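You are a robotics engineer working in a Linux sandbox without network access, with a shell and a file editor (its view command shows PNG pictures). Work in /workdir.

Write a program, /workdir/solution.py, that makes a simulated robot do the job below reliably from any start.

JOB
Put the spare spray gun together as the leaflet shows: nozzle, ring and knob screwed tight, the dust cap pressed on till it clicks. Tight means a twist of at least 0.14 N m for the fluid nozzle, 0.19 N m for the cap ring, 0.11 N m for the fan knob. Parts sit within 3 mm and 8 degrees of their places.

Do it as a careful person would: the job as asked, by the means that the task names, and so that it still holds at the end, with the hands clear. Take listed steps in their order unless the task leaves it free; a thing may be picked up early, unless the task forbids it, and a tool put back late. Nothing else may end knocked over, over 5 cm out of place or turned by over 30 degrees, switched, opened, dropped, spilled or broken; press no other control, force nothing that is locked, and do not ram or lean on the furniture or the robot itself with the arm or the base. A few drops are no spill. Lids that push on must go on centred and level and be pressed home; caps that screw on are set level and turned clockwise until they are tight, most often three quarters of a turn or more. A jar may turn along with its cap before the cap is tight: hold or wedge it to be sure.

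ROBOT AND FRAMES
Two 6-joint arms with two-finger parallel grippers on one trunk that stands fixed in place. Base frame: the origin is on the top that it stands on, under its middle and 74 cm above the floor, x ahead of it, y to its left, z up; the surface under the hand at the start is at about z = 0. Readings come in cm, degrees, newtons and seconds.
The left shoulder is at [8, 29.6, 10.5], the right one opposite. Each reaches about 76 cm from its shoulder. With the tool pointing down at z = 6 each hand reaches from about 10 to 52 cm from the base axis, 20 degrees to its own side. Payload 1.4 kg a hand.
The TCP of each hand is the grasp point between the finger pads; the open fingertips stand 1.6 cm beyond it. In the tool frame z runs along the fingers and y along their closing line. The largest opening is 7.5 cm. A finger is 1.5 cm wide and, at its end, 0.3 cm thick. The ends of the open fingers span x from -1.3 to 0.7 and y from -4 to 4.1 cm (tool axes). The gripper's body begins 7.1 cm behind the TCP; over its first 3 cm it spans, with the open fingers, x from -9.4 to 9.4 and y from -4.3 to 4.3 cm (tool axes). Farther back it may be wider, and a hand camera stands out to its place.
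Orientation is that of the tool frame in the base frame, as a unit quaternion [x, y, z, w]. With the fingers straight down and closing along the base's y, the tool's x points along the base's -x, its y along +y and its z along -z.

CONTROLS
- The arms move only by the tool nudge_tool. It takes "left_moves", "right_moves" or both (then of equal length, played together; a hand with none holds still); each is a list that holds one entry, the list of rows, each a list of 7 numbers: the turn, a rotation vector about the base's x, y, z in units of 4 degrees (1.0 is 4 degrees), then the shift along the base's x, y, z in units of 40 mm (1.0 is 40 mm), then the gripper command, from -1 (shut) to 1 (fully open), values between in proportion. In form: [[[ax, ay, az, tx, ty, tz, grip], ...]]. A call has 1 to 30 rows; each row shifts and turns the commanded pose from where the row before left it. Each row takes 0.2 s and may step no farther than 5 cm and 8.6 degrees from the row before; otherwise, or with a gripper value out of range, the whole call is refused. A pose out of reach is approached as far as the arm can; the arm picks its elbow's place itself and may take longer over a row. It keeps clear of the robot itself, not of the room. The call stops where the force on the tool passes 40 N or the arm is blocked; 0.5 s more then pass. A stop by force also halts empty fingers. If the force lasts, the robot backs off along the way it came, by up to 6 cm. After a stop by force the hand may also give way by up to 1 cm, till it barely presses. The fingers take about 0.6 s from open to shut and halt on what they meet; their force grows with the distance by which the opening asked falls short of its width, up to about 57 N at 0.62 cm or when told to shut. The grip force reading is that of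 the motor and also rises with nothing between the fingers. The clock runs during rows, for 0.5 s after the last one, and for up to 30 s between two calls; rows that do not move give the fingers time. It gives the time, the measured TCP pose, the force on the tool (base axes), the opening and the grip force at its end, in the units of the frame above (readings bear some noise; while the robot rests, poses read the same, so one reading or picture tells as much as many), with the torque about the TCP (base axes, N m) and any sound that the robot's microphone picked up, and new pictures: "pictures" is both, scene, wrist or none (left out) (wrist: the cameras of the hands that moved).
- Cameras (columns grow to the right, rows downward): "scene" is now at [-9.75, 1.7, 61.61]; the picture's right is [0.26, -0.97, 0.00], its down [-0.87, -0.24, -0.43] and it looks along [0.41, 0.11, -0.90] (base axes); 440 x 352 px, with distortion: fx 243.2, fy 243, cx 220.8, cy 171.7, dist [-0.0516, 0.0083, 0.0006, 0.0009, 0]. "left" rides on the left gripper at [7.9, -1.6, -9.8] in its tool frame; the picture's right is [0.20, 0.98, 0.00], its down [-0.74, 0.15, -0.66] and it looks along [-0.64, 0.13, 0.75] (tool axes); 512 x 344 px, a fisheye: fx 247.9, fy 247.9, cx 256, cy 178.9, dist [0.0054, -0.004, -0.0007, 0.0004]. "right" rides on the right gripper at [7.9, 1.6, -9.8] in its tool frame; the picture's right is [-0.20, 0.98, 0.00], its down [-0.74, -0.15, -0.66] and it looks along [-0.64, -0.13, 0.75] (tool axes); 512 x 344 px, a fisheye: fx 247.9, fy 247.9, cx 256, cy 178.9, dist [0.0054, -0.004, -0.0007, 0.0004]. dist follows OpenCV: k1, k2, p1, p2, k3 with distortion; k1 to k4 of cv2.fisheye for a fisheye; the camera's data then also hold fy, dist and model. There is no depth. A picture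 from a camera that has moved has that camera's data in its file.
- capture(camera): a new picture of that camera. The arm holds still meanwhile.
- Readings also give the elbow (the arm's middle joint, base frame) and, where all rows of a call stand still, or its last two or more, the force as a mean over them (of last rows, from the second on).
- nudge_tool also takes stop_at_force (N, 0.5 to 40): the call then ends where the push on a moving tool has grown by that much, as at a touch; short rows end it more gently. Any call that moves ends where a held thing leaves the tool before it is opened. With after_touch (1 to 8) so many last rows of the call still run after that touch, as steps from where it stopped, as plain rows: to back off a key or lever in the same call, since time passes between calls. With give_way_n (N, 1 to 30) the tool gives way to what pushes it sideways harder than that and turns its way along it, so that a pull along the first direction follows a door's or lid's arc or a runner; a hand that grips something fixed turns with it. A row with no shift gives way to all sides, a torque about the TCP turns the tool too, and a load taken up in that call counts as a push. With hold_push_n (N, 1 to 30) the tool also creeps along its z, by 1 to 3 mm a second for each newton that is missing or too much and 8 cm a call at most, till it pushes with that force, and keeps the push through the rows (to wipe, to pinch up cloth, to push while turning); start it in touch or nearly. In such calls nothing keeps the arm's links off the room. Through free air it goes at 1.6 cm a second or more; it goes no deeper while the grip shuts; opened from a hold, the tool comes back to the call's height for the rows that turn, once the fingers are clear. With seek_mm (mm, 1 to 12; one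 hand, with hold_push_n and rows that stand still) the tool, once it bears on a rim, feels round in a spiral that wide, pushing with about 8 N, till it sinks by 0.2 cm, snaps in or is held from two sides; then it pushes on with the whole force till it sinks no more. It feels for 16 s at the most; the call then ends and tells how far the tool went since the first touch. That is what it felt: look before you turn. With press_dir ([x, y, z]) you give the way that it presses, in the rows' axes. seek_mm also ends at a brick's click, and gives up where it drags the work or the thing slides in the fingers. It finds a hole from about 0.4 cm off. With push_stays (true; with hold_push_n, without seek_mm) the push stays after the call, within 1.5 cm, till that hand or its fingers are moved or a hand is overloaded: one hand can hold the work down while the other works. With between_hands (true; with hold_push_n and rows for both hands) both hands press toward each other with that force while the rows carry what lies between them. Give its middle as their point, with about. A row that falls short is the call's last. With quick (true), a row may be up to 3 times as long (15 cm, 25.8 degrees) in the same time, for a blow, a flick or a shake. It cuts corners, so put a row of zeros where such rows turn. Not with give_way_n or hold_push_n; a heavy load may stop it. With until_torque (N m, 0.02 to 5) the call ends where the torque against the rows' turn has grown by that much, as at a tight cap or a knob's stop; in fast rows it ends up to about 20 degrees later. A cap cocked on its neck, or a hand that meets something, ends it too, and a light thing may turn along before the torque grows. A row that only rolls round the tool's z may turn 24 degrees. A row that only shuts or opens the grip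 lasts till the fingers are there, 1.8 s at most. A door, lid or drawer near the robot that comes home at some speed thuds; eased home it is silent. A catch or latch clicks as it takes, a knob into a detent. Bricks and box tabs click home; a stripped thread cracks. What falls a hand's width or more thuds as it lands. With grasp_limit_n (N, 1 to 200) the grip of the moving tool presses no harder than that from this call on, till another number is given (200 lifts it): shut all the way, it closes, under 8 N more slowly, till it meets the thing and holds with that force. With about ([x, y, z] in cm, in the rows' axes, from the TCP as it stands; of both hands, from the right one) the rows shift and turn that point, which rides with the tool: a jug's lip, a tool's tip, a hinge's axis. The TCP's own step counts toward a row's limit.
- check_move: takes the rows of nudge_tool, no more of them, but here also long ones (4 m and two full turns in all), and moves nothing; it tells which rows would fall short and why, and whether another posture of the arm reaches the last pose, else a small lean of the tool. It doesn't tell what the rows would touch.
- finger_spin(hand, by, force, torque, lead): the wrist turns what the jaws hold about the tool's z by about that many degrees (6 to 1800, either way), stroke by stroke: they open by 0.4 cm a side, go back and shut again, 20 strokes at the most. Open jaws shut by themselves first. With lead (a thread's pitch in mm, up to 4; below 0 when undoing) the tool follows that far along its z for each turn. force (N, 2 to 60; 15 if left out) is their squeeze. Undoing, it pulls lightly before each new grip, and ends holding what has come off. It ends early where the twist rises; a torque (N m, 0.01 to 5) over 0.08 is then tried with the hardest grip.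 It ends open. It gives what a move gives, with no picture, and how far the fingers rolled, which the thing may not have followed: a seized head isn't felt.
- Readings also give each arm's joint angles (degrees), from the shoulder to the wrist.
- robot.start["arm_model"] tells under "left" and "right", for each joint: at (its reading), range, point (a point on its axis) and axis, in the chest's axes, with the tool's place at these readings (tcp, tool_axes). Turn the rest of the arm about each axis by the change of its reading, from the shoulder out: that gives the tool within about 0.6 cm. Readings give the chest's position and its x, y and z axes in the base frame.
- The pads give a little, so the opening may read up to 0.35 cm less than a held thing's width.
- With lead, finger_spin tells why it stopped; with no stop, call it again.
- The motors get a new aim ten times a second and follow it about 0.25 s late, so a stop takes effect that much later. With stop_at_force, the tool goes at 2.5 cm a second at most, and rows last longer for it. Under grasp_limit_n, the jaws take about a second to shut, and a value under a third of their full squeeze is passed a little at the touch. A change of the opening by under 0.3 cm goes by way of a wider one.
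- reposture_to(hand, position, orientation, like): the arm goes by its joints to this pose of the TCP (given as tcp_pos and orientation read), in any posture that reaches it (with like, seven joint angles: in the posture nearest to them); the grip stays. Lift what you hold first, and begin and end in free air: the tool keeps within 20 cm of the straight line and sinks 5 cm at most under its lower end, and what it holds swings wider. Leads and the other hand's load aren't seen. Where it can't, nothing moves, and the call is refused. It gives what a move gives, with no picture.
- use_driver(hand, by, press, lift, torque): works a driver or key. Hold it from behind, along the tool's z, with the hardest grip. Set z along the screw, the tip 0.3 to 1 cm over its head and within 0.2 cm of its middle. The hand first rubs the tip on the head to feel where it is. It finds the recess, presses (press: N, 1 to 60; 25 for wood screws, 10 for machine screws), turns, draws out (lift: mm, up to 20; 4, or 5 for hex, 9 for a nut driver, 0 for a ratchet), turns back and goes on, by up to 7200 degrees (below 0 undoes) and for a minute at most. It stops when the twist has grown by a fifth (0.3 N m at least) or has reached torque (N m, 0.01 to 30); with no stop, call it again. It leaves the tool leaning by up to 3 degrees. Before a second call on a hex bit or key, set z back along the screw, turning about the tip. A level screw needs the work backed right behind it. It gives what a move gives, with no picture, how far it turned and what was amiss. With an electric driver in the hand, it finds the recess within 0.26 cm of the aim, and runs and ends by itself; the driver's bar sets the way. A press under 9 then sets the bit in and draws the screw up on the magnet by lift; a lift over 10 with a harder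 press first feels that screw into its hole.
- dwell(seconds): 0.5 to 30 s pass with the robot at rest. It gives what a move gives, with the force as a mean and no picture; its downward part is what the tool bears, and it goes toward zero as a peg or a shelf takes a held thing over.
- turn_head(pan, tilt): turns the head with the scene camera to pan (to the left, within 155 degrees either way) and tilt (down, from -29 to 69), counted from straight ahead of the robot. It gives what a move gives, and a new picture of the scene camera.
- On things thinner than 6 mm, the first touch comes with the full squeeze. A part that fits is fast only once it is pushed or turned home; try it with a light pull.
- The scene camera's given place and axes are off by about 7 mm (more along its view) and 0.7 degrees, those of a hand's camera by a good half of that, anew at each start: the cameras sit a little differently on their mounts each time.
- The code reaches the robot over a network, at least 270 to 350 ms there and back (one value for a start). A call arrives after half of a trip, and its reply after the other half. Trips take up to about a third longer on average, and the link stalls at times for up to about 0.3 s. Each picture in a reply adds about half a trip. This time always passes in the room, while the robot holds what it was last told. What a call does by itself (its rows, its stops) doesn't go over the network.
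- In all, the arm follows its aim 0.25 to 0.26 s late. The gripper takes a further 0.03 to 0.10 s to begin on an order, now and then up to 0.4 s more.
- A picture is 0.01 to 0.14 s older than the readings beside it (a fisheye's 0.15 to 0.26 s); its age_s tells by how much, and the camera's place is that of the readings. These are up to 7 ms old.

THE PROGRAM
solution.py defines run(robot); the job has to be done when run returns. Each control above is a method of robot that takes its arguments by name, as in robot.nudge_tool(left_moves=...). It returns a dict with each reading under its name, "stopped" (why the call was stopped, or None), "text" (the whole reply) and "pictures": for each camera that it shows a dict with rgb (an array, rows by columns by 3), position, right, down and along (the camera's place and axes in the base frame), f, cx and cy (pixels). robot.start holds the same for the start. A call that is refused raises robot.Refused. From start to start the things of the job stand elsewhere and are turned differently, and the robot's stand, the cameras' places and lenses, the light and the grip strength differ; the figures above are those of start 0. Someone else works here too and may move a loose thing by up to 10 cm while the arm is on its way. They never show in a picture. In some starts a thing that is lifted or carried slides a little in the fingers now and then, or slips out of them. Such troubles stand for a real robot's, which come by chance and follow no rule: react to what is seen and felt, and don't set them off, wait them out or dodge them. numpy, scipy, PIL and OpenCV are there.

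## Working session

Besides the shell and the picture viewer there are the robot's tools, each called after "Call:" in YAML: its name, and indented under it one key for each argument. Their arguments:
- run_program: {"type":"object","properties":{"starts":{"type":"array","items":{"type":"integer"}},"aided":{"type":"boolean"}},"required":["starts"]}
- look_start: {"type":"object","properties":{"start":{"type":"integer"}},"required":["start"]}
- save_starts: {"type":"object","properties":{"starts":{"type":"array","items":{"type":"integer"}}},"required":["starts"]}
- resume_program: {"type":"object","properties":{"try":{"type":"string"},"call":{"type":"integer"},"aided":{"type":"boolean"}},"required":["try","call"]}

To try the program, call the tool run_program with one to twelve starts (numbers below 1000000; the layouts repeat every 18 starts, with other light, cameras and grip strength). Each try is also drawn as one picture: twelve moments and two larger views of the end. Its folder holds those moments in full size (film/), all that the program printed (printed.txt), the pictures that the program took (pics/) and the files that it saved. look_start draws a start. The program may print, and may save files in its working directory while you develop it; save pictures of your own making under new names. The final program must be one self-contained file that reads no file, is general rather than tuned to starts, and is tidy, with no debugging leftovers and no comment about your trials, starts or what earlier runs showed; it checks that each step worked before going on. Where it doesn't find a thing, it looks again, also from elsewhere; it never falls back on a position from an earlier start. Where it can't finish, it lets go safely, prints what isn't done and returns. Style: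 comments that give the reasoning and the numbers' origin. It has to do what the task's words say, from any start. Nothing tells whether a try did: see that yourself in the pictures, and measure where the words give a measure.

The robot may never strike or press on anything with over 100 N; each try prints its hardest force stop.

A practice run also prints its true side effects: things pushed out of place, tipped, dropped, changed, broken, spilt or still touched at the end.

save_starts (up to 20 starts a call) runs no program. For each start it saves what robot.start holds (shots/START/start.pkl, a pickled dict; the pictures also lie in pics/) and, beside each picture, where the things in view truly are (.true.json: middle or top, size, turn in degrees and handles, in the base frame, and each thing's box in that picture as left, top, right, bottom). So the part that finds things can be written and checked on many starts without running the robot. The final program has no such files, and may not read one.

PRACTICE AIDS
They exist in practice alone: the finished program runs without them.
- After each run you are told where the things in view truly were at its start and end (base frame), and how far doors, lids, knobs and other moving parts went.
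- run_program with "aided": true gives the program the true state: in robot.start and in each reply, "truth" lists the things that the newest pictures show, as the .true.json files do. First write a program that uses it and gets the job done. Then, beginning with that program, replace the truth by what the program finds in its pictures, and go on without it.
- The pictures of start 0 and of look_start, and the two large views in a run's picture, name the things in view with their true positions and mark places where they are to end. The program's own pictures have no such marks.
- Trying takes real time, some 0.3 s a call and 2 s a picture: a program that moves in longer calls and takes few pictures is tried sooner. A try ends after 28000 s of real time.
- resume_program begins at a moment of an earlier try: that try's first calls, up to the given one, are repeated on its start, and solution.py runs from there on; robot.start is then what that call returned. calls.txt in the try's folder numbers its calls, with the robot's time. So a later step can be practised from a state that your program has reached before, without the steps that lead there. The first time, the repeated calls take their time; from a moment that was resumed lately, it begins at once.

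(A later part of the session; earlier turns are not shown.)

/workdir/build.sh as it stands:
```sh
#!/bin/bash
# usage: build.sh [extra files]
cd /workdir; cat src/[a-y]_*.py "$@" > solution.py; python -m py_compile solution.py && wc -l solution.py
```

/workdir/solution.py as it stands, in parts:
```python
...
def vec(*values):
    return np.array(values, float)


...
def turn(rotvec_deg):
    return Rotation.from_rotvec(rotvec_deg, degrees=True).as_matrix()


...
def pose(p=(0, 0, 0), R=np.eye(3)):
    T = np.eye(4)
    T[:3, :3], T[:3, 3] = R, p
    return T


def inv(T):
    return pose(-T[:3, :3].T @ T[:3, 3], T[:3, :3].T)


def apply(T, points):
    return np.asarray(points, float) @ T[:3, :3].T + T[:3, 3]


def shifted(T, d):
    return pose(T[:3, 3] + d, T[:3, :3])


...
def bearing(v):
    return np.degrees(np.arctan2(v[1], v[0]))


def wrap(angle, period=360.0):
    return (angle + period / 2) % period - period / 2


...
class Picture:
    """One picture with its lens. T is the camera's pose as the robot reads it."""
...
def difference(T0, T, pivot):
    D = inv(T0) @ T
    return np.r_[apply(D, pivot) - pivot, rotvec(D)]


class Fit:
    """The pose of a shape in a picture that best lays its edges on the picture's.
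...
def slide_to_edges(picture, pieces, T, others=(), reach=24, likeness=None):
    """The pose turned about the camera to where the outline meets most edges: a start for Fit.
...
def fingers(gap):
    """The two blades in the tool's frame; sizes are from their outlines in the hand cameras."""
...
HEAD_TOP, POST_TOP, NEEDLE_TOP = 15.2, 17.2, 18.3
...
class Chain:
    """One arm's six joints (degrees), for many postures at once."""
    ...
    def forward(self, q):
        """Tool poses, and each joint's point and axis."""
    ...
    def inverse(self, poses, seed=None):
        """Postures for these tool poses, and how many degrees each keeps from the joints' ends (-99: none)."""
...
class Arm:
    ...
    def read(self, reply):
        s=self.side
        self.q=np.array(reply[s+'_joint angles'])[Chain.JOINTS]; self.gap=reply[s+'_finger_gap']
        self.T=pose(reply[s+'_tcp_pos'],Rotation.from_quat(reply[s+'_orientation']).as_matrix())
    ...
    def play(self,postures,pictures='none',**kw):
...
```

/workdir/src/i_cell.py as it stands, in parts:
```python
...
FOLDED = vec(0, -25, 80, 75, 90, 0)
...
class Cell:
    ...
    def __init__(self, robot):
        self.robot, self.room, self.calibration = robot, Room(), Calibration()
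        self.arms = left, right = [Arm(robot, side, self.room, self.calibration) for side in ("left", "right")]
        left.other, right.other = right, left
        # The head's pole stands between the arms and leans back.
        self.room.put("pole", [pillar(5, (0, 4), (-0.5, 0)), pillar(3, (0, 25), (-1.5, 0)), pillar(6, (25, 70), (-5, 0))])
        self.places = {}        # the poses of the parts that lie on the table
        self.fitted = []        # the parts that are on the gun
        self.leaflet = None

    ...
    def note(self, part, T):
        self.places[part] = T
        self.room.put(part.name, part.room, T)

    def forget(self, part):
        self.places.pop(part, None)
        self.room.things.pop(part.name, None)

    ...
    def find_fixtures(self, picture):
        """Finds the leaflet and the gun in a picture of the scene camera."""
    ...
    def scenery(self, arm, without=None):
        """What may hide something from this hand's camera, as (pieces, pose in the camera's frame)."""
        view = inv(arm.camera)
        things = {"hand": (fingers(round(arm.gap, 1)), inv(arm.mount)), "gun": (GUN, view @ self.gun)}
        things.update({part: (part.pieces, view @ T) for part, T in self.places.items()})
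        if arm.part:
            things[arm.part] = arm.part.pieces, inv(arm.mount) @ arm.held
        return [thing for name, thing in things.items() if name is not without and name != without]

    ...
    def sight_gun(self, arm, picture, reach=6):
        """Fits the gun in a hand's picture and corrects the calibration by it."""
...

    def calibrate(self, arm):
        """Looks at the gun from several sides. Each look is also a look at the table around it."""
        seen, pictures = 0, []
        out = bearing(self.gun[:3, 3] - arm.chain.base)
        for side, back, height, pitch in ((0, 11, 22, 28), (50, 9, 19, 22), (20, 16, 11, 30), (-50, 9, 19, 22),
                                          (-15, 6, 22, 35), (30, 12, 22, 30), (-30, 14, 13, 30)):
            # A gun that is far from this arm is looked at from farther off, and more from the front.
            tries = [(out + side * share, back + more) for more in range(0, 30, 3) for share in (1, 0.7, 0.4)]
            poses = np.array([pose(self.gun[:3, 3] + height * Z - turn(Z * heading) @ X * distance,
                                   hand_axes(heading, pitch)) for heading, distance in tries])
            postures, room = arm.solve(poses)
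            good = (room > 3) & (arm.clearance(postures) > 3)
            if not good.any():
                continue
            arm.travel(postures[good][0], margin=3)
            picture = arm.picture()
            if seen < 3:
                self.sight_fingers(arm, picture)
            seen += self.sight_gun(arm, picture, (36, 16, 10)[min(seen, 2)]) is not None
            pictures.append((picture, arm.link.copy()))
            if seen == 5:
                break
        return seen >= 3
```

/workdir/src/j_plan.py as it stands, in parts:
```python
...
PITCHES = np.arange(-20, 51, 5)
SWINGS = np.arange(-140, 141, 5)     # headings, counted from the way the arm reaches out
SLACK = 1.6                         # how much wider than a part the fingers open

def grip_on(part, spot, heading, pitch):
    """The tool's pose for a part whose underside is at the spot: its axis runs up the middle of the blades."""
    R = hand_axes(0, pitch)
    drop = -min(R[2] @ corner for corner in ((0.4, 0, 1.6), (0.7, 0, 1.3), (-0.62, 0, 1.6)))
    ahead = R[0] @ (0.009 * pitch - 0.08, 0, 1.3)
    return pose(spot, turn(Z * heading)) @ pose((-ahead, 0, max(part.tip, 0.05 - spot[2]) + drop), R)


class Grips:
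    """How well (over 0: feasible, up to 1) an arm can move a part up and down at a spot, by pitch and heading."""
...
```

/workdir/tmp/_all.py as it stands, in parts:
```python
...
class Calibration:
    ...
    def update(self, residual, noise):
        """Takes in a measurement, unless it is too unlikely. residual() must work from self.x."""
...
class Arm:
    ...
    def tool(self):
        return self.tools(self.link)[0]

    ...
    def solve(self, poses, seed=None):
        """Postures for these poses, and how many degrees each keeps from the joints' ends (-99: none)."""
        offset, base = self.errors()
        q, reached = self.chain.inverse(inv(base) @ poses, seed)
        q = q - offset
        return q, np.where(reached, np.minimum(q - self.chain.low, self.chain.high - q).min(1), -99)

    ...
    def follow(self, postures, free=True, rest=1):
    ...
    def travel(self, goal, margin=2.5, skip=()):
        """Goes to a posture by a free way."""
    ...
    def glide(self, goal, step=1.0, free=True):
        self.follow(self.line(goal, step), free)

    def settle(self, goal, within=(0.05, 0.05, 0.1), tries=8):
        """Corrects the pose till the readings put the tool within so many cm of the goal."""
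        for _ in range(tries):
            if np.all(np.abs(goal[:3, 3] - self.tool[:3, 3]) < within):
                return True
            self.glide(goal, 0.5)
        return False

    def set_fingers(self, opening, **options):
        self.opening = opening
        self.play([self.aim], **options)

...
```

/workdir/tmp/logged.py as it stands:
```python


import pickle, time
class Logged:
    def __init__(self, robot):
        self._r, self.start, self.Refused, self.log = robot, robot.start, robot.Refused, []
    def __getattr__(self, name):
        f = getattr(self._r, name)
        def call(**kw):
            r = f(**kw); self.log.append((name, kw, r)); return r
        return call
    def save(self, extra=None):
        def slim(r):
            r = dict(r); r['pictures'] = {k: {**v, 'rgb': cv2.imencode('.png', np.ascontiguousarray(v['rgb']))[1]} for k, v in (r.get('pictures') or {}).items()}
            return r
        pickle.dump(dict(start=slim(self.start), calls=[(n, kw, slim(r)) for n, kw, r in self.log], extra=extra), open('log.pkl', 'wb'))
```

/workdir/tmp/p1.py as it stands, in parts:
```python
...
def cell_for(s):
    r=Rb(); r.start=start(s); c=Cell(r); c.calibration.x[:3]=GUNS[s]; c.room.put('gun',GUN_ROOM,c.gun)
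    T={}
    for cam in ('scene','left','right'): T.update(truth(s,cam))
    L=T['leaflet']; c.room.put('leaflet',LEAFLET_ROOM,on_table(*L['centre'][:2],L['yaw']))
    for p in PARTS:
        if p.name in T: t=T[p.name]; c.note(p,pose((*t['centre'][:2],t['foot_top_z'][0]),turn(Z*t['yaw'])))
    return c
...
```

```bash
cd /workdir; python - <<'E'
s=open('src/i_cell.py').read()
s=s.replace("self.fitted = []        # the parts that are on the gun","self.fitted = {}        # the poses, in the gun's frame, of the parts that are on it")
s=s.replace('''        things.update({part: (part.pieces, view @ T) for part, T in self.places.items()})
''','''        things.update({part: (part.pieces, view @ T) for part, T in self.places.items()})
        things.update({part: (part.pieces, view @ self.gun @ T) for part, T in self.fitted.items()})
''')
s=s.replace('''    def calibrate(self, arm):''','''    def sight_part(self, arm, picture, part, reach=10):
        """Fits a part that stands on the table or its peg, near where it was last seen."""
        others, view, fits = self.scenery(arm, part), inv(arm.camera), []
        for yaw in np.arange(0, part.period or 1, 30):
            prior = view @ self.places[part] @ pose(R=turn(Z * yaw))
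            start = slide_to_edges(picture, part.pieces, prior, others, reach)
            fits.append(Fit(picture, part.pieces, prior, (3, 3, 0.2, 0.7, 0.7, 20 if part.period else 0.1),
                            others, part.middle, start, reach=4))
        fit = max(fits, key=lambda fit: fit.support)
        T = arm.camera @ fit.T
        if fit.support > 0.6:
            self.note(part, pose(T[:3, 3], turn(Z * bearing(T[:, 0]))))
        return fit

    def sight_load(self, arm, picture):
        """Fits the part in the fingers. They fix it along their closing line, and let it slide and swivel between them."""
        part, closing = arm.part, arm.held[1, :3]
        axes = np.kron(np.eye(2), np.array([np.cross(closing, Z), closing, Z]).T)
        spread = axes @ np.diag(vec(0.3, 0.05, 0.15, 0.5, 2, 5 if part is AIR_CAP else 0.5) ** 2) @ axes.T
        fit = Fit(picture, part.pieces, inv(arm.mount) @ arm.held, spread, self.scenery(arm, part), part.middle, reach=6)
        if fit.support > 0.6:
            arm.held = arm.mount @ fit.T
        return fit

    def calibrate(self, arm):''')
open('src/i_cell.py','w').write(s)
s=open('src/j_plan.py').read()
s=s.replace("SLACK = 1.6 ","SLACK = 2.0 ")
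open('src/j_plan.py','w').write(s)
E
cat > tmp/expB.py <<'E'


class Exp(Cell):
    def say(self, *a):
        print(f"[{len(self.robot.log)}]", *a, flush=True)

    def keep(self, arm, picture, what, part=None):
        self.shots.append(dict(call=len(self.robot.log), side=arm.side, what=what, part=part and part.name, tool=arm.tool, mount=arm.mount,
                               gun=self.gun, held=arm.held, place=self.places.get(part), gap=arm.gap,
                               fitted={p.name: T for p, T in self.fitted.items()}))

    def truth(self, name):
        for _, _, r in self.robot.log[::-1] + [(0, 0, self.robot.start)]:
            t = r.get("truth") or []
            for x in (t["things"] if isinstance(t, dict) else t):
                if x["name"] == name:
                    return x

    def tsay(self, part):
        t = self.truth(part.name)
        self.say("   truth", part.name, t and (t["centre"], t["foot_top_z"], t["yaw"], t["tilt"], {k: v for k, v in t.items() if k not in ("name", "centre", "foot_top_z", "yaw", "tilt", "size", "box")}))

    def plan(self, part):
        best = (0, None)
        for arm in self.arms:
            at_gun = Grips(arm, part, apply(self.gun, part.seat), part.clear - part.seat[2] + 0.8, ("gun", "stack"))
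            at_pick = Grips(arm, part, self.places[part][:3, 3], 4, ("table",))
            yaw = bearing(self.places[part][:, 0])
            for row, pitch in enumerate(PITCHES):
                for i, heading in enumerate(at_pick.headings):
                    e = at_pick.ease[row, i]
                    if e <= 0 or at_gun.ease[row].max() <= 0:
                        continue
                    g = at_gun.ease[row].copy()
                    if part is NOZZLE and abs(wrap(heading + 90 - yaw, 60)) > 3:
                        continue
                    if part is AIR_CAP:
                        g *= abs(wrap(at_gun.headings - heading + yaw - bearing(self.gun[:, 1]), 180)) <= 2.6
                    score = e * g.max() * (1 - ((pitch - 22) / 40) ** 2)
                    if part.tight:
                        score *= min(np.subtract(*at_gun.stroke(row)), 100) / 100
                    if score > best[0]:
                        best = score, (arm, pitch, heading, at_gun.headings[g.argmax()], at_gun.stroke(row))
        return best[1]

    def go(self, arm, T, margin=2.0):
        q, room = arm.solve(T)
        arm.travel(q[0], margin)

    def pick(self, arm, part, heading, pitch, force):
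        def grip():
            return grip_on(part, self.places[part][:3, 3], heading, pitch)
        arm.opening = min(OPEN, part.width + SLACK + 0.6)
        self.go(arm, shifted(grip(), 5.5 * Z))
        for lift in (2.8, 0, None):
            picture = arm.picture()
            before = self.places[part]
            fit = self.sight_part(arm, picture, part)
            self.keep(arm, picture, "table", part)
            self.say("  look", lift, "support", round(fit.support, 2), fit.count, "at", self.places[part][:3, 3], "moved", (self.places[part] - before)[:3, 3] @ turn(Z * heading), "yaw", round(bearing(self.places[part][:, 0])), "F", arm.force)
            if part is NOZZLE:
                heading -= wrap(heading + 90 - bearing(self.places[part][:, 0]), 60)
            if lift is not None:
                arm.glide(shifted(grip(), lift * Z))
                if lift == 0:
                    arm.settle(grip(), (0.1, 0.1, 0.06), 3)
        self.tsay(part)
        arm.set_fingers(0, grasp_limit_n=force)
        arm.play([arm.aim] * 2)
        self.say("  gap", arm.gap, arm.reply[arm.side + "_finger_force"], "F", arm.force, "tool err", (arm.tool - grip())[:3, 3])
        T = self.places[part]
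        side = arm.tool[:3, 1] * (1, 1, 0)
        spot = T[:3, 3] + side * (side @ (arm.tool[:3, 3] + 1.3 * arm.tool[:3, 2] - T[:3, 3]))
        yaw = bearing(T[:, 0]) if part is AIR_CAP else bearing(side)
        arm.part, arm.held = part, inv(arm.tool) @ pose(spot, turn(Z * yaw))
        self.forget(part)
        self.keep(arm, arm.picture(), "gripped", part)
        arm.glide(shifted(arm.tool, 1.2 * Z), 0.4, free=False)
        arm.glide(shifted(arm.tool, 4 * Z), 1.5)
        self.load(arm, arm.picture())
        self.tsay(part)

    def load(self, arm, picture):
        before = arm.held
        fit = self.sight_load(arm, picture)
        self.keep(arm, picture, "held", arm.part)
        self.say("  load support", round(fit.support, 2), fit.count, "change", difference(before, arm.held, arm.part.middle), "gap", arm.gap)

    def off(self, arm):
        D = inv(self.gun) @ arm.tool @ arm.held
        d = D[:3, 3] - arm.part.seat * (1, 1, 0)
        R = (inv(self.gun) @ arm.tool)[:3, :3]
        h = turn(Z * (bearing(R[:, 1]) - 90))
        return f"fwd,side,z {d @ h} lean {np.degrees(D[:3, 2] @ h)[:2]} yaw {bearing(D[:, 0]):.0f} F {arm.force} M {arm.moment} gap {arm.gap}"

    def goal(self, arm, z, heading):
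        part = arm.part
        yaw = heading + 90 - bearing(arm.held[1, :3])
        if part is AIR_CAP:
            yaw -= wrap(yaw - bearing(self.gun[:, 1]), 180)
        return pose(apply(self.gun, (*part.seat[:2], z)), turn(Z * yaw)) @ inv(arm.held)

    def see(self, arm):
        picture = arm.picture()
        before = inv(arm.tool) @ self.gun
        fit = self.sight_gun(arm, picture)
        self.say("  gun", fit and (round(fit.support, 2), fit.count), "change", difference(before, inv(arm.tool) @ self.gun, 17 * Z))
        self.load(arm, picture)
        self.say("  off", self.off(arm))

    def fit_on(self, arm, part, heading, stroke):
        if part.tight:
            heading = stroke[0] - 10
        self.go(arm, self.goal(arm, part.clear + 2.0, heading))
        self.see(arm)
        for z in sorted({part.clear + 0.4, part.mouth + 0.4}, reverse=True):
            arm.glide(self.goal(arm, z, heading), 0.6)
            self.see(arm)
            arm.settle(self.goal(arm, z, heading), tries=4)
            self.say("  settled", self.off(arm))
        zs = np.arange(part.mouth, part.seat[2] - 0.5, -0.3)
        for z in zs:
            arm.glide(self.goal(arm, z, heading), 0.2, free=False) if z == zs[0] else self.command(arm, z, heading)
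            self.say(f"  down {z:.2f}", self.off(arm), arm.reply.get("sound"))
            if (inv(self.gun) @ arm.tool @ arm.held)[2, 3] - z > 0.45:
                break
        self.see(arm)
        self.tsay(part)

    def command(self, arm, z, heading):
        q, room = arm.solve(self.goal(arm, z, heading), arm.q)
        arm.follow(q, free=False)

    def release(self, arm):
        part = arm.part
        arm.set_fingers(part.width + 1.4)
        self.fitted[part] = pose(part.seat, (inv(self.gun) @ arm.tool @ arm.held)[:3, :3])
        arm.part = None
        self.keep(arm, arm.picture(), "released", part)
        self.tsay(part)
        arm.glide(shifted(arm.tool, (max(part.seat[2] + part.height, NEEDLE_TOP) - part.seat[2] + 1.2) * Z), 1.0)
        self.keep(arm, arm.picture(), "after", part)
        self.tsay(part)


def run(robot):
    np.set_printoptions(precision=2, suppress=True, linewidth=200)
    robot = Logged(robot)
    cell = Exp(robot)
    cell.shots = []
    try:
        experiment(cell, robot)
    except Exception:
        import traceback
        print(traceback.format_exc())
    robot.save(cell.shots)


def experiment(cell, robot):
    print(cell.find_fixtures(Picture(robot.start["pictures"]["scene"])), cell.gun[:3, 3])
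    for part in PARTS:
        t = cell.truth(part.name)
        if t:
            cell.note(part, pose((*t["centre"][:2], t["foot_top_z"][0]), turn(Z * t["yaw"])))
    left, right = cell.arms
    right.travel(FOLDED)
    left.travel(FOLDED)
    cell.say("calibrated", cell.calibrate(left), cell.calibration.x[:27])
    for part, force in ((BAFFLE, 15), (SEAL, 8), (NOZZLE, 20)):
        t = cell.truth(part.name)
        cell.note(part, pose((*t["centre"][:2], t["foot_top_z"][0]), turn(Z * t["yaw"])))
        arm, pitch, heading, there, stroke = cell.plan(part)
        cell.say(part.name, arm.side, pitch, round(heading), round(there), np.round(stroke), "t", arm.reply["time_s"])
        cell.pick(arm, part, heading, pitch, force)
        cell.fit_on(arm, part, there, stroke)
        if part is not NOZZLE:
            cell.release(arm)
    print(arm.reply["text"])
E
cat > tmp/dry.py <<'E'
# kinematic dry run: follows rows exactly; pictures are the start's
import pickle,sys,copy,json,numpy as np,os
sys.path.insert(0,'/workdir'); os.chdir('/tmp')
import solution as S
from scipy.spatial.transform import Rotation as Rot
class Rb:
    class Refused(Exception): pass
    def __init__(s,n):
        s.start=pickle.load(open(f'/workdir/shots/{n}/start.pkl','rb')); s.c={h:S.Chain(s.start,h) for h in('left','right')}
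        s.start['truth']=[t for c in ('scene','left','right') for t in json.load(open(f'/workdir/shots/{n}/pics/000_{c}.true.json'))['things']]
        s.q={h:c.at.copy() for h,c in s.c.items()}; s.g={h:7.5 for h in s.c}; s.n=0; s.rows=0
    def reply(s):
        r=dict(s.start); r['stopped']=None; r['time_s']=s.n*0.9+s.rows*.2; r['pictures']={}
        for h,c in s.c.items():
            T=c.forward(s.q[h])[0][0]; r[h+'_tcp_pos']=T[:3,3]; r[h+'_orientation']=Rot.from_matrix(T[:3,:3]).as_quat(); r[h+'_joint angles']=np.insert(s.q[h],2,0); r[h+'_finger_gap']=s.g[h]
        return r
    def capture(s,camera): return dict(pictures={camera:s.start['pictures'][camera]})
    def nudge_tool(s,**k):
        s.n+=1
        for h,c in s.c.items():
            for row in k.get(h+'_moves',[[]])[0]:
                row=np.array(row); s.rows+=1; assert np.linalg.norm(row[:3])*4<=8.6 and np.linalg.norm(row[3:6])*4<=5,row
                T=c.forward(s.q[h])[0][0]; T=S.pose(T[:3,3]+row[3:6]*4,S.turn(row[:3]*4)@T[:3,:3])
                q,m=c.inverse(T,s.q[h]); s.q[h]=q[0]; s.g[h]=(row[6]+1)*3.75
                if not m[0] or (q[0]<c.low).any() or (q[0]>c.high).any(): print('LIMIT',h,q)
        return s.reply()
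for n in sys.argv[1:]:
    r=Rb(n); S.run(r); print('calls',r.n,'rows',r.rows)
E
./build.sh tmp/logged.py tmp/expB.py && time python tmp/dry.py 7 2>&1 | cut -c1-170 | head -120
```

```text
1382 solution.py
True [24.78  3.1   0.  ]
[16] calibrated False [24.78  3.1  -0.29  0.    0.    0.    0.    0.    0.    0.    0.    0.    0.    0.    0.    0.    0.    0.    0.    0.    0.    0.04  0.34  0.21  0.
[16] air baffle left 20 -48 -55 [  -0. -110.] t 38.1
[18]   look 2.8 support 0.05 76 at [26.2 27.3  1.8] moved [0. 0. 0.] yaw -81 F [-0.2 -0.1  0. ]
[20]   look 0 support 0.04 93 at [26.2 27.3  1.8] moved [0. 0. 0.] yaw -81 F [-0.2 -0.1  0. ]
[25]   look None support 0.12 93 at [26.2 27.3  1.8] moved [0. 0. 0.] yaw -81 F [-0.2 -0.1  0. ]
[25]    truth air baffle ([26.2, 27.3, 2.2], [1.8, 2.6], -81.0, 0, {})
[27]   gap 0.0 0.0 F [-0.2 -0.1  0. ] tool err [ 0.27 -0.23  0.54]
[31]   load support 0.05 82 change [-0.  0. -0.  0.  0.  0.] gap 0.0
[31]    truth air baffle ([26.2, 27.3, 2.2], [1.8, 2.6], -81.0, 0, {})
[33]   gun None change [-0.  0. -0.  0.  0.  0.]
[33]   load support 0.05 82 change [-0.  0. -0.  0.  0.  0.] gap 0.0
[33]   off fwd,side,z [ 0.12  0.07 19.94] lean [ 0.73 -0.27] yaw 36 F [-0.2 -0.1  0. ] M [0.01 0.04 0.01] gap 0.0
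[35]   gun None change [ 0.  0. -0.  0.  0.  0.]
[35]   load support 0.05 82 change [-0.  0. -0.  0.  0.  0.] gap 0.0
[35]   off fwd,side,z [-0.07 -0.02 18.57] lean [-0.24  0.22] yaw 35 F [-0.2 -0.1  0. ] M [0.01 0.04 0.01] gap 0.0
[39]   settled fwd,side,z [-0.08  0.08 18.7 ] lean [-0.38  0.23] yaw 35 F [-0.2 -0.1  0. ] M [0.01 0.04 0.01] gap 0.0
[41]   gun None change [-0.  0. -0.  0.  0.  0.]
[41]   load support 0.05 82 change [-0.  0. -0.  0.  0.  0.] gap 0.0
[41]   off fwd,side,z [-0.03 -0.08 17.6 ] lean [-0.16 -0.23] yaw 35 F [-0.2 -0.1  0. ] M [0.01 0.04 0.01] gap 0.0
[45]   settled fwd,side,z [-0.09 -0.08 17.6 ] lean [-0.39 -0.23] yaw 35 F [-0.2 -0.1  0. ] M [0.01 0.04 0.01] gap 0.0
[46]   down 17.20 fwd,side,z [ 0.06  0.08 16.75] lean [0.69 0.24] yaw 35 F [-0.2 -0.1  0. ] M [0.01 0.04 0.01] gap 0.0 None
[47]   down 16.90 fwd,side,z [-0.03 -0.03 16.9 ] lean [-0.15 -0.09] yaw 35 F [-0.2 -0.1  0. ] M [0.01 0.04 0.01] gap 0.0 None
[48]   down 16.60 fwd,side,z [ 0.05  0.08 16.15] lean [0.69 0.24] yaw 35 F [-0.2 -0.1  0. ] M [0.01 0.04 0.01] gap 0.0 None
[49]   down 16.30 fwd,side,z [-0.04 -0.03 16.3 ] lean [-0.15 -0.09] yaw 35 F [-0.2 -0.1  0. ] M [0.01 0.04 0.01] gap 0.0 None
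[50]   down 16.00 fwd,side,z [ 0.04  0.08 15.55] lean [0.69 0.24] yaw 35 F [-0.2 -0.1  0. ] M [0.01 0.04 0.01] gap 0.0 None
[51]   down 15.70 fwd,side,z [-0.04 -0.03 15.7 ] lean [-0.15 -0.09] yaw 35 F [-0.2 -0.1  0. ] M [0.01 0.04 0.01] gap 0.0 None
[52]   down 15.40 fwd,side,z [ 0.03  0.08 14.95] lean [0.69 0.24] yaw 35 F [-0.2 -0.1  0. ] M [0.01 0.04 0.01] gap 0.0 None
[53]   down 15.10 fwd,side,z [-0.04 -0.03 15.1 ] lean [-0.15 -0.09] yaw 35 F [-0.2 -0.1  0. ] M [0.01 0.04 0.01] gap 0.0 None
[54]   down 14.80 fwd,side,z [ 0.02  0.08 14.35] lean [0.69 0.24] yaw 35 F [-0.2 -0.1  0. ] M [0.01 0.04 0.01] gap 0.0 None
[55]   gun None change [-0.  0. -0.  0.  0.  0.]
[55]   load support 0.01 13 change [-0.  0. -0.  0.  0.  0.] gap 0.0
[55]   off fwd,side,z [ 0.02  0.08 14.35] lean [0.69 0.24] yaw 35 F [-0.2 -0.1  0. ] M [0.01 0.04 0.01] gap 0.0
[55]    truth air baffle ([26.2, 27.3, 2.2], [1.8, 2.6], -81.0, 0, {})
[57]    truth air baffle ([26.2, 27.3, 2.2], [1.8, 2.6], -81.0, 0, {})
[59]    truth air baffle ([26.2, 27.3, 2.2], [1.8, 2.6], -81.0, 0, {})
[59] nozzle seal left 20 -13 -55 [  -0. -110.] t 88.7
[61]   look 2.8 support 0.03 49 at [27.1 21.2  1.8] moved [0. 0. 0.] yaw -81 F [-0.2 -0.1  0. ]
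[63]   look 0 support 0.08 60 at [27.1 21.2  1.8] moved [0. 0. 0.] yaw -81 F [-0.2 -0.1  0. ]
[68]   look None support 0.06 64 at [27.1 21.2  1.8] moved [0. 0. 0.] yaw -81 F [-0.2 -0.1  0. ]
[68]    truth nozzle seal ([27.1, 21.2, 2.0], [1.8, 2.2], -81.0, 0, {})
[70]   gap 0.0 0.0 F [-0.2 -0.1  0. ] tool err [ 0.17 -0.31  0.55]
[74]   load support 0.04 49 change [ 0.  0. -0.  0.  0.  0.] gap 0.0
[74]    truth nozzle seal ([27.1, 21.2, 2.0], [1.8, 2.2], -81.0, 0, {})
[76]   gun None change [ 0.  0. -0.  0.  0.  0.]
[76]   load support 0.04 49 change [ 0.  0. -0.  0.  0.  0.] gap 0.0
[76]   off fwd,side,z [ 0.12 -0.06 19.95] lean [0.69 0.1 ] yaw 35 F [-0.2 -0.1  0. ] M [0.01 0.04 0.01] gap 0.0
[78]   gun None change [ 0.  0. -0.  0.  0.  0.]
[78]   load support 0.04 49 change [ 0.  0. -0.  0.  0.  0.] gap 0.0
[78]   off fwd,side,z [-0.08  0.12 18.57] lean [-0.26 -0.29] yaw 36 F [-0.2 -0.1  0. ] M [0.01 0.04 0.01] gap 0.0
[82]   settled fwd,side,z [-0.08  0.1  18.7 ] lean [-0.38 -0.23] yaw 36 F [-0.2 -0.1  0. ] M [0.01 0.04 0.01] gap 0.0
[84]   gun None change [ 0.  0. -0.  0.  0.  0.]
[84]   load support 0.04 49 change [ 0.  0. -0.  0.  0.  0.] gap 0.0
[84]   off fwd,side,z [-0.03 -0.1  17.6 ] lean [-0.16  0.23] yaw 35 F [-0.2 -0.1  0. ] M [0.01 0.04 0.01] gap 0.0
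[88]   settled fwd,side,z [-0.08 -0.1  17.6 ] lean [-0.39  0.23] yaw 35 F [-0.2 -0.1  0. ] M [0.01 0.04 0.01] gap 0.0
[89]   down 17.20 fwd,side,z [ 0.06  0.1  16.75] lean [ 0.69 -0.24] yaw 36 F [-0.2 -0.1  0. ] M [0.01 0.04 0.01] gap 0.0 None
[90]   down 16.90 fwd,side,z [-0.03 -0.05 16.9 ] lean [-0.15  0.09] yaw 35 F [-0.2 -0.1  0. ] M [0.01 0.04 0.01] gap 0.0 None
[91]   down 16.60 fwd,side,z [ 0.05  0.09 16.15] lean [ 0.69 -0.24] yaw 36 F [-0.2 -0.1  0. ] M [0.01 0.04 0.01] gap 0.0 None
[92]   down 16.30 fwd,side,z [-0.04 -0.05 16.3 ] lean [-0.15  0.09] yaw 35 F [-0.2 -0.1  0. ] M [0.01 0.04 0.01] gap 0.0 None
[93]   down 16.00 fwd,side,z [ 0.04  0.15 15.55] lean [ 0.69 -0.24] yaw 36 F [-0.2 -0.1  0. ] M [0.01 0.04 0.01] gap 0.0 None
[94]   down 15.70 fwd,side,z [-0.04 -0.19 15.7 ] lean [-0.15  0.09] yaw 35 F [-0.2 -0.1  0. ] M [0.01 0.04 0.01] gap 0.0 None
[95]   gun None change [ 0.  0. -0.  0.  0.  0.]
[95]   load support 0.01 28 change [ 0.  0. -0.  0.  0.  0.] gap 0.0
[95]   off fwd,side,z [-0.04 -0.19 15.7 ] lean [-0.15  0.09] yaw 35 F [-0.2 -0.1  0. ] M [0.01 0.04 0.01] gap 0.0
[95]    truth nozzle seal ([27.1, 21.2, 2.0], [1.8, 2.2], -81.0, 0, {})
[97]    truth nozzle seal ([27.1, 21.2, 2.0], [1.8, 2.2], -81.0, 0, {})
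[99]    truth nozzle seal ([27.1, 21.2, 2.0], [1.8, 2.2], -81.0, 0, {})
[99] fluid nozzle left 20 -54 -55 [  -0. -110.] t 136.60000000000002
[101]   look 2.8 support 0.06 44 at [38.1 12.1  0. ] moved [0. 0. 0.] yaw -83 F [-0.2 -0.1  0. ]
[103]   look 0 support 0.05 55 at [38.1 12.1  0. ] moved [0. 0. 0.] yaw -83 F [-0.2 -0.1  0. ]
[108]   look None support 0.07 57 at [38.1 12.1  0. ] moved [0. 0. 0.] yaw -83 F [-0.2 -0.1  0. ]
[108]    truth fluid nozzle ([38.1, 12.1, 1.1], [0.0, 2.2], -83.0, 0, {})
[110]   gap 0.0 0.0 F [-0.2 -0.1  0. ] tool err [ 0.21 -0.23  0.7 ]
[114]   load support 0.07 50 change [ 0.  0. -0.  0.  0.  0.] gap 0.0
[114]    truth fluid nozzle ([38.1, 12.1, 1.1], [0.0, 2.2], -83.0, 0, {})
[116]   gun None change [-0.  0. -0.  0.  0.  0.]
[116]   load support 0.07 50 change [ 0.  0. -0.  0.  0.  0.] gap 0.0
[116]   off fwd,side,z [-0.01  0.03 20.41] lean [-0.19 -0.01] yaw 80 F [-0.2 -0.1  0. ] M [0.01 0.04 0.01] gap 0.0
[118]   gun None change [-0.  0. -0.  0.  0.  0.]
[118]   load support 0.07 50 change [ 0.  0. -0.  0.  0.  0.] gap 0.0
[118]   off fwd,side,z [-0.03  0.03 18.3 ] lean [ 0.56 -0.06] yaw 80 F [-0.2 -0.1  0. ] M [0.01 0.04 0.01] gap 0.0
[122]   settled fwd,side,z [-0.03  0.12 18.7 ] lean [0.06 0.39] yaw 80 F [-0.2 -0.1  0. ] M [0.01 0.04 0.01] gap 0.0
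[124]   gun None change [-0.  0. -0.  0.  0.  0.]
[124]   load support 0.07 50 change [ 0.  0. -0.  0.  0.  0.] gap 0.0
[124]   off fwd,side,z [-0.04 -0.05 17.61] lean [-0.41 -0.  ] yaw 80 F [-0.2 -0.1  0. ] M [0.01 0.04 0.01] gap 0.0
[128]   settled fwd,side,z [-0.07 -0.01 17.62] lean [-0.57  0.17] yaw 80 F [-0.2 -0.1  0. ] M [0.01 0.04 0.01] gap 0.0
[129]   down 17.20 fwd,side,z [ 0.07  0.02 16.74] lean [ 0.78 -0.38] yaw 80 F [-0.2 -0.1  0. ] M [0.01 0.04 0.01] gap 0.0 None
[130]   down 16.90 fwd,side,z [-0.03 -0.01 16.91] lean [-0.23  0.07] yaw 80 F [-0.2 -0.1  0. ] M [0.01 0.04 0.01] gap 0.0 None
[131]   down 16.60 fwd,side,z [ 0.04  0.05 16.28] lean [ 0.61 -0.2 ] yaw 80 F [-0.2 -0.1  0. ] M [0.01 0.04 0.01] gap 0.0 None
[132]   down 16.30 fwd,side,z [-0.03 -0.01 16.31] lean [-0.23  0.07] yaw 80 F [-0.2 -0.1  0. ] M [0.01 0.04 0.01] gap 0.0 None
[133]   down 16.00 fwd,side,z [ 0.05  0.04 15.59] lean [ 0.72 -0.32] yaw 80 F [-0.2 -0.1  0. ] M [0.01 0.04 0.01] gap 0.0 None
[134]   gun None change [-0.  0. -0.  0.  0.  0.]
[134]   load support 0.01 29 change [ 0.  0. -0.  0.  0.  0.] gap 0.0
[134]   off fwd,side,z [ 0.05  0.04 15.59] lean [ 0.72 -0.32] yaw 80 F [-0.2 -0.1  0. ] M [0.01 0.04 0.01] gap 0.0
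[134]    truth fluid nozzle ([38.1, 12.1, 1.1], [0.0, 2.2], -83.0, 0, {})
time_s: 0.0
left_tcp_pos: [39.57, 29.61, 11.94]
left_orientation: [-0.002, 1.0, -0.003, -0.01]
left_ft_force: [-0.2, -0.1, 0.0]
left_moment: [0.01, 0.04, 0.01]
left_finger_gap: 7.5
left_finger_force: 0.0
left_joint angles: [0.4, 25.3, 0.0, 75.0, 80.8, 89.7, 0.6]
left_elbow: [19.27, 29.9, 34.4]
right_tcp_pos: [39.53, -29.58, 12.21]
right_orientation: [-0.001, 1.0, 0.003, -0.018]
right_ft_force: [0.0, 0.5, -0.6]
right_moment: [0.01, 0.04, -0.01]
right_finger_gap: 7.5
right_finger_force: 0.2
right_joint angles: [0.5, 26.2, 0.0, 73.2, 82.7, 89.6, 0.4]
right_elbow: [19.69, -29.9, 34.21]
chest position: [0.0, -0.0, 10.51]
chest axes: [[1.0, 0.0, 0.0], [0.0, 1.0, 0.0], [0.0, 0.0, 1.0]]
head pan, tilt: [0.8, 59.6]
calls 96 rows 465
real	0m7.630s
user	0m7.690s
sys	0m0.138s
```

Call:
run_program:
  starts: [7,9,15,4]
  aided: true

```text
start 7: the program ran to its end; ended at 158 s after 99 calls; force stops 0; side effects: none; picture: runs/008_start7/film.png
truly, at the start (base frame, cm): air baffle middle [26.2, 27.3, 2.2], turned -81.0 degrees; nozzle seal middle [27.1, 21.2, 2.0], turned -81.0 degrees; air cap middle [42.2, -31.4, 1.8], turned -123.0 degrees; fluid nozzle middle [38.1, 12.1, 1.1], turned -83.0 degrees; cap ring middle [23.7, -19.7, 1.4], turned 97.0 degrees; dust cap middle [15.4, -8.4, 1.7], turned 4.0 degrees; fan knob middle [31.1, -29.7, 1.1], turned 82.0 degrees; peg board middle [26.6, 24.3, 1.2], turned -81.0 degrees; leaflet middle [54.1, 5.8, 13.3], turned -87.0 degrees; sealed lacquer tin middle [65.5, -49.0, 3.9], turned -130.0 degrees; painted swatch middle [66.5, 56.0, 0.9], turned -65.0 degrees
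truly, at the end (base frame, cm): air baffle middle [26.2, -2.8, 0.9], turned -138.0 degrees; nozzle seal middle [26.4, 2.9, 15.4], turned -112.0 degrees; air cap middle [42.2, -31.4, 1.8], turned -123.0 degrees; fluid nozzle middle [31.5, 19.9, 0.8], turned -120.0 degrees; cap ring middle [23.7, -19.7, 1.4], turned 97.0 degrees; dust cap middle [15.4, -8.4, 1.7], turned 4.0 degrees; fan knob middle [31.1, -29.7, 1.1], turned 82.0 degrees; peg board middle [26.2, 23.9, 1.2], turned -79.0 degrees; leaflet middle [54.1, 5.8, 13.3], turned -87.0 degrees
 [-0.04 -0.14 17.03] lean [0.33 0.46] yaw 38 F [ 1.2 -3.   2.2] M [0.05 0.03 0.02] gap 1.68 None
[76]   down 16.90 fwd,side,z [ 0.01  0.02 16.68] lean [ 0.31 -0.  ] yaw 38 F [ 2.5 -1.9  1.9] M [-0.02  0.06  0.02] gap 1.68 None
[77]   down 16.60 fwd,side,z [ 0.    0.06 16.49] lean [ 0.39 -0.17] yaw 39 F [ 2.6 -0.4  0.9] M [ 0.    0.04 -0.05] gap 1.68 None
[78]   down 16.30 fwd,side,z [-0.03 -0.02 16.2 ] lean [0.39 0.07] yaw 38 F [ 2.2 -1.9  2.3] M [ 0.1   0.03 -0.02] gap 1.68 None
[79]   down 16.00 fwd,side,z [-0.01  0.01 15.77] lean [ 0.27 -0.  ] yaw 38 F [ 1.5 -2.3  1.8] M [0.02 0.03 0.07] gap 1.68 None
[80]   down 15.70 fwd,side,z [ 0.    0.01 15.6 ] lean [ 0.18 -0.11] yaw 39 F [ 3.2 -1.8  2.2] M [ 0.07 -0.02 -0.04] gap 1.68 None
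[81]   gun (0.93, 375) change [ 0.01 -0.01  0.04 -0.09 -0.03  0.02]
[81]   load support 0.51 12 change [ 0. -0. -0.  0.  0.  0.] gap 1.68
[81]   off fwd,side,z [-0.02  0.01 15.57] lean [ 0.24 -0.1 ] yaw 39 F [ 3.2 -1.8  2.2] M [ 0.07 -0.02 -0.04] gap 1.68
[81]    truth nozzle seal ([26.4, 2.9, 15.9], [15.7, 16.2], -112.0, 3, {})
[83]    truth nozzle seal ([26.4, 2.9, 15.4], [15.2, 15.6], -112.0, 0, {})
[85]    truth nozzle seal ([26.4, 2.9, 15.4], [15.2, 15.6], -112.0, 0, {})
[85] fluid nozzle left 25 -54 -52 [   3. -102.] t 135.1
[87]   look 2.8 support 0.45 48 at [38.1 12.1  0. ] moved [0. 0. 0.] yaw -83 F [-0.1 -1.   1. ]
[89]   look 0 support 0.4 50 at [38.1 12.1  0. ] moved [0. 0. 0.] yaw -83 F [-0.7  0.7  1.5]
[94]   look None support 0.37 55 at [38.1 12.1  0. ] moved [0. 0. 0.] yaw -83 F [-1.  -0.1  6.3]
[94]    truth fluid nozzle ([38.1, 12.1, 1.1], [0.0, 2.2], -83.0, 0, {})
[96]   gap 1.86 19.6 F [-1.2  0.7  5. ] tool err [ 0.2  -0.08  0.07]
Traceback (most recent call last):
  File "solution.py", line 1356, in run
    experiment(cell, robot)
    ~~~~~~~~~~^^^^^^^^^^^^^
  File "solution.py", line 1378, in experiment
    cell.pick(arm, part, heading, pitch, force)
    ~~~~~~~~~^^^^^^^^^^^^^^^^^^^^^^^^^^^^^^^^^^
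  File "solution.py", line 1283, in pick
    arm.glide(shifted(arm.tool, 4 * Z), 1.5)
    ~~~~~~~~~^^^^^^^^^^^^^^^^^^^^^^^^^^^^^^^
  File "solution.py", line 981, in glide
    self.follow(self.line(goal, step), free)
    ~~~~~~~~~~~^^^^^^^^^^^^^^^^^^^^^^^^^^^^^
  File "solution.py", line 955, in follow
    raise Blocked(f"the {self.side} arm was stopped: {stopped}")
<run_path>.Blocked: the left arm was stopped: stopped in row 4 (left hand): the held thing left the tool; the commanded pose is now the measured one

start 9: the program ran to its end; ended at 127 s after 82 calls; force stops 0; side effects: none; picture: runs/008_start9/film.png
truly, at the start (base frame, cm): air baffle middle [31.7, 29.1, 2.2], turned -85.0 degrees; nozzle seal middle [32.2, 23.0, 2.0], turned -85.0 degrees; air cap middle [14.9, -7.1, 1.8], turned 108.0 degrees; fluid nozzle middle [35.4, 14.1, 1.1], turned 22.0 degrees; cap ring middle [24.2, -33.6, 1.4], turned 94.0 degrees; dust cap middle [22.9, 16.4, 1.7], turned 128.0 degrees; fan knob middle [47.8, -15.6, 1.1], turned -136.0 degrees; peg board middle [32.0, 26.1, 1.2], turned -85.0 degrees; leaflet middle [54.2, 15.3, 13.3], turned -88.0 degrees; sealed lacquer tin middle [65.5, -49.0, 3.9], turned -130.0 degrees; painted swatch middle [66.5, 56.0, 0.9], turned -65.0 degrees
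truly, at the end (base frame, cm): air baffle middle [25.5, 3.9, 15.6], turned -97.0 degrees; nozzle seal middle [37.9, -4.2, 1.0], turned -177.0 degrees; air cap middle [14.9, -7.1, 1.8], turned 108.0 degrees; fluid nozzle middle [35.4, 14.1, 1.1], turned 22.0 degrees; cap ring middle [24.2, -33.6, 1.4], turned 94.0 degrees; dust cap middle [22.9, 16.4, 1.7], turned 128.0 degrees; fan knob middle [47.8, -15.6, 1.1], turned -136.0 degrees; peg board middle [31.9, 25.8, 1.2], turned -85.0 degrees; leaflet middle [54.2, 15.3, 13.3], turned -88.0 degrees
22.9  1.8] moved [0. 0. 0.] yaw -85 F [-1.9  0.7  1.2]
[61]    truth nozzle seal ([32.2, 22.9, 2.0], [1.8, 2.2], -85.0, 0, {})
[63]   gap 1.71 7.7 F [-0.1  0.1  1.5] tool err [-0.1   0.07 -0.17]
[67]   load support 0.54 38 change [ 0.  0. -0.  0.  0.  0.] gap 1.71
[67]    truth nozzle seal ([32.5, 22.6, 7.3], [7.1, 7.5], -78.0, 1, {})
[69]   gun (0.9, 289) change [-0.13 -0.07  0.02 -0.08  0.09 -0.19]
[69]   load support 0.65 39 change [-0.01 -0.37  0.07 -0.06  0.03 -0.  ] gap 1.71
[69]   off fwd,side,z [ 0.46  0.14 20.47] lean [-0.38 -0.14] yaw 39 F [0.8 1.8 0. ] M [ 0.01 -0.01  0.05] gap 1.71
[71]   gun (0.94, 333) change [-0.    0.01  0.02 -0.04  0.02  0.05]
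[71]   load support 0.58 41 change [ 0.  0. -0. -0.  0.  0.] gap 1.71
[71]   off fwd,side,z [-0.1  -0.25 18.57] lean [0.16 0.07] yaw 38 F [ 1.8 -1.5  3. ] M [0.04 0.   0.  ] gap 1.71
[73]   settled fwd,side,z [ 0.01  0.03 18.61] lean [-0.16 -0.09] yaw 39 F [ 1.4 -0.8  1.8] M [ 0.    0.01 -0.06] gap 1.71
[75]   gun (0.91, 336) change [ 0.03  0.03  0.01  0.01 -0.02  0.07]
[75]   load support 0.63 37 change [0.02 0.01 0.06 0.43 0.   0.  ] gap 1.68
[75]   off fwd,side,z [ 0.03 -0.08 18.09] lean [-0.45  0.22] yaw 39 F [ 1.4 -0.3  1. ] M [ 0.03  0.   -0.02] gap 1.68
[79]   settled fwd,side,z [ 0.09  0.01 17.69] lean [-0.41 -0.05] yaw 38 F [ 0.6 -1.  -0.5] M [-0.07  0.    0.02] gap 1.68
[80]   down 17.20 fwd,side,z [ 0.09  0.02 17.15] lean [-0.06 -0.05] yaw 38 F [ 1.5 -2.2  1.9] M [ 0.02 -0.01  0.  ] gap 1.65 None
[81]   down 16.90 fwd,side,z [ 0.07 -0.01 17.  ] lean [-0.54  0.04] yaw 39 F [ 1.1 -0.2  1.4] M [-0.01  0.02  0.05] gap 1.65 None
Traceback (most recent call last):
  File "solution.py", line 1356, in run
    experiment(cell, robot)
    ~~~~~~~~~~^^^^^^^^^^^^^
  File "solution.py", line 1379, in experiment
    cell.fit_on(arm, part, there, stroke)
    ~~~~~~~~~~~^^^^^^^^^^^^^^^^^^^^^^^^^^
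  File "solution.py", line 1327, in fit_on
    arm.glide(self.goal(arm, z, heading), 0.2, free=False) if z == zs[0] else self.command(arm, z, heading)
                                                                              ~~~~~~~~~~~~^^^^^^^^^^^^^^^^^
  File "solution.py", line 1336, in command
    arm.follow(q, free=False)
    ~~~~~~~~~~^^^^^^^^^^^^^^^
  File "solution.py", line 955, in follow
    raise Blocked(f"the {self.side} arm was stopped: {stopped}")
<run_path>.Blocked: the left arm was stopped: stopped in row 2 (left hand): the held thing left the tool; the commanded pose is now the measured one

start 15: the program ran to its end; ended at 31 s after 12 calls; force stops 0; side effects: none; picture: runs/008_start15/film.png
truly, at the start (base frame, cm): air baffle middle [16.9, 21.7, 2.2], turned -66.0 degrees; nozzle seal middle [19.4, 16.0, 2.0], turned -66.0 degrees; air cap middle [27.3, -13.9, 1.8], turned -136.0 degrees; fluid nozzle middle [37.2, 34.5, 1.1], turned 14.0 degrees; cap ring middle [28.7, -26.6, 1.4], turned -143.0 degrees; dust cap middle [18.9, 3.1, 1.7], turned 70.0 degrees; fan knob middle [36.3, -12.6, 1.1], turned -99.0 degrees; peg board middle [18.1, 18.9, 1.2], turned -66.0 degrees; leaflet middle [56.6, -3.9, 13.3], turned -92.0 degrees; sealed lacquer tin middle [65.5, -49.0, 3.9], turned -130.0 degrees; painted swatch middle [66.5, 56.0, 0.9], turned -65.0 degrees
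truly, at the end (base frame, cm): air baffle middle [16.9, 21.7, 2.2], turned -66.0 degrees; nozzle seal middle [19.4, 16.0, 2.0], turned -66.0 degrees; air cap middle [27.3, -13.9, 1.8], turned -136.0 degrees; cap ring middle [28.7, -26.6, 1.4], turned -143.0 degrees; dust cap middle [18.9, 3.1, 1.7], turned 70.0 degrees; fan knob middle [36.3, -12.6, 1.1], turned -99.0 degrees; peg board middle [18.1, 18.9, 1.2], turned -66.0 degrees; leaflet middle [56.6, -3.9, 13.3], turned -92.0 degrees
True [26.93  3.45  0.  ]
[12] calibrated True [26.57  3.82 -0.56 -0.11  0.29  0.26 -2.78  1.02  0.33 -0.13  0.01  0.02  0.03  0.06  0.01  0.03 -0.03  0.11  0.21 -0.98  0.   -0.2  -0.15 -0.18  0.21  0.03  0.  ]
[12] air baffle right 20 78 59 [99. 19.] t 5.9
Traceback (most recent call last):
  File "solution.py", line 1356, in run
    experiment(cell, robot)
    ~~~~~~~~~~^^^^^^^^^^^^^
  File "solution.py", line 1378, in experiment
    cell.pick(arm, part, heading, pitch, force)
    ~~~~~~~~~^^^^^^^^^^^^^^^^^^^^^^^^^^^^^^^^^^
  File "solution.py", line 1258, in pick
    self.go(arm, shifted(grip(), 5.5 * Z))
    ~~~~~~~^^^^^^^^^^^^^^^^^^^^^^^^^^^^^^^
  File "solution.py", line 1252, in go
    arm.travel(q[0], margin)
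    ~~~~~~~~~~^^^^^^^^^^^^^^
  File "solution.py", line 963, in travel
    raise Blocked(f"the {self.side} arm found no free way")
<run_path>.Blocked: the right arm found no free way

start 4: the program ran to its end; ended at 176 s after 112 calls; force stops 0; side effects: gun nozzle is still touched; picture: runs/008_start4/film.png
truly, at the start (base frame, cm): air baffle middle [32.2, 31.1, 2.2], turned -89.0 degrees; nozzle seal middle [32.2, 24.9, 2.0], turned -89.0 degrees; air cap middle [12.6, 0.4, 1.8], turned 71.0 degrees; fluid nozzle middle [40.9, 20.9, 1.1], turned 35.0 degrees; cap ring middle [25.8, -16.6, 1.4], turned 174.0 degrees; dust cap middle [40.9, 8.1, 1.7], turned -42.0 degrees; fan knob middle [40.4, -20.3, 1.1], turned -112.0 degrees; peg board middle [32.2, 28.1, 1.2], turned -89.0 degrees; leaflet middle [58.0, -6.8, 13.3], turned -84.0 degrees; sealed lacquer tin middle [70.5, -49.0, 3.9], turned -130.0 degrees; painted swatch middle [71.5, 56.0, 0.9], turned -65.0 degrees
truly, at the end (base frame, cm): air baffle middle [30.5, 3.9, 15.6], turned -170.0 degrees; nozzle seal middle [30.5, 4.1, 16.2], turned -124.0 degrees; air cap middle [12.6, 0.4, 1.8], turned 71.0 degrees; fluid nozzle middle [30.5, 4.0, 17.8], turned 21.0 degrees; cap ring middle [25.8, -16.6, 1.4], turned 174.0 degrees; dust cap middle [40.9, 8.1, 1.7], turned -42.0 degrees; fan knob middle [40.4, -20.3, 1.1], turned -112.0 degrees; peg board middle [32.1, 28.2, 1.2], turned -88.0 degrees; leaflet middle [58.0, -6.8, 13.3], turned -84.0 degrees
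n [-0.05 -0.08] yaw 83 F [-1.7  1.9 -2.9] M [ 0.03 -0.05 -0.03] gap 1.87
[100]   gun (0.93, 330) change [ 0.02  0.04  0.01  0.01 -0.02  0.06]
[100]   load support 0.88 47 change [ 0.   -0.04 -0.03 -0.09  0.02 -0.02] gap 1.87
[100]   off fwd,side,z [ 0.07  0.04 18.63] lean [ 0.27 -0.31] yaw 82 F [ 2.5 -3.3  2.7] M [0.02 0.03 0.02] gap 1.87
[104]   settled fwd,side,z [ 0.03 -0.15 18.63] lean [0.02 0.25] yaw 83 F [ 0.   1.6 -1.5] M [-0.01 -0.03 -0.03] gap 1.87
[106]   gun (0.94, 341) change [ 0.04  0.06  0.02  0.03 -0.04  0.08]
[106]   load support 0.92 48 change [-0.    0.03  0.01  0.12  0.01 -0.03] gap 1.87
[106]   off fwd,side,z [-0.05 -0.08 17.57] lean [ 0.32 -0.05] yaw 82 F [ 1.9 -3.1  2.5] M [0.01 0.03 0.06] gap 1.87
[107]   settled fwd,side,z [ 0.01  0.   17.6 ] lean [ 0.08 -0.11] yaw 82 F [ 2.4 -2.2  2.6] M [0.01 0.01 0.02] gap 1.87
[108]   down 17.20 fwd,side,z [ 0.04  0.02 17.33] lean [-0.32  0.16] yaw 82 F [ 3.3 -2.7  1.7] M [ 0.    0.01 -0.02] gap 1.87 None
[109]   down 16.90 fwd,side,z [-0.05  0.02 16.76] lean [0.03 0.11] yaw 82 F [-0.5  0.3 -0.1] M [ 0.03 -0.03  0.  ] gap 1.87 None
[110]   down 16.60 fwd,side,z [-0.07 -0.01 16.75] lean [-0.04  0.04] yaw 82 F [ 1.9 -2.4  3.4] M [ 0.02  0.06 -0.02] gap 1.87 None
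[111]   down 16.30 fwd,side,z [-0.04 -0.01 16.77] lean [-0.69  0.62] yaw 82 F [ 1.5 -3.8  3.6] M [0.23 0.06 0.03] gap 1.87 None
[112]   gun (0.96, 347) change [ 0.04  0.05  0.02  0.01 -0.04  0.11]
[112]   load support 0.94 48 change [-0.01  0.04  0.01  0.37 -0.06  0.  ] gap 1.87
[112]   off fwd,side,z [-0.09 -0.02 16.77] lean [-0.3   0.55] yaw 82 F [ 1.5 -3.8  3.6] M [0.23 0.06 0.03] gap 1.87
[112]    truth fluid nozzle ([30.5, 4.0, 17.8], [16.7, 18.9], 21.0, 0, {})
time_s: 175.7
left_tcp_pos: [30.35, 3.82, 18.87]
left_orientation: [0.084, 0.979, -0.018, 0.186]
left_ft_force: [1.5, -3.8, 3.6]
left_moment: [0.23, 0.06, 0.03]
left_finger_gap: 1.87
left_finger_force: 17.8
left_joint angles: [49.1, 12.4, 0.0, 75.9, 74.6, 103.3, 37.3]
left_elbow: [10.99, 24.2, 36.29]
right_tcp_pos: [28.9, -30.26, 34.58]
right_orientation: [0.001, 0.907, -0.005, 0.422]
right_ft_force: [-0.3, -1.0, 0.0]
right_moment: [0.0, 0.03, 0.0]
right_finger_gap: 7.5
right_finger_force: 0.0
right_joint angles: [-0.3, -25.1, 0.0, 80.0, 75.2, 90.4, -0.3]
right_elbow: [-3.2, -29.99, 34.41]
left joints allow a turn about the tool's z of: [160.0, -80.0]
chest position: [-0.01, 0.0, 10.5]
chest axes: [[1.0, 0.0, 0.0], [0.0, 1.0, 0.0], [0.0, 0.0, 1.0]]
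head pan, tilt: [12.3, 66.3]
```

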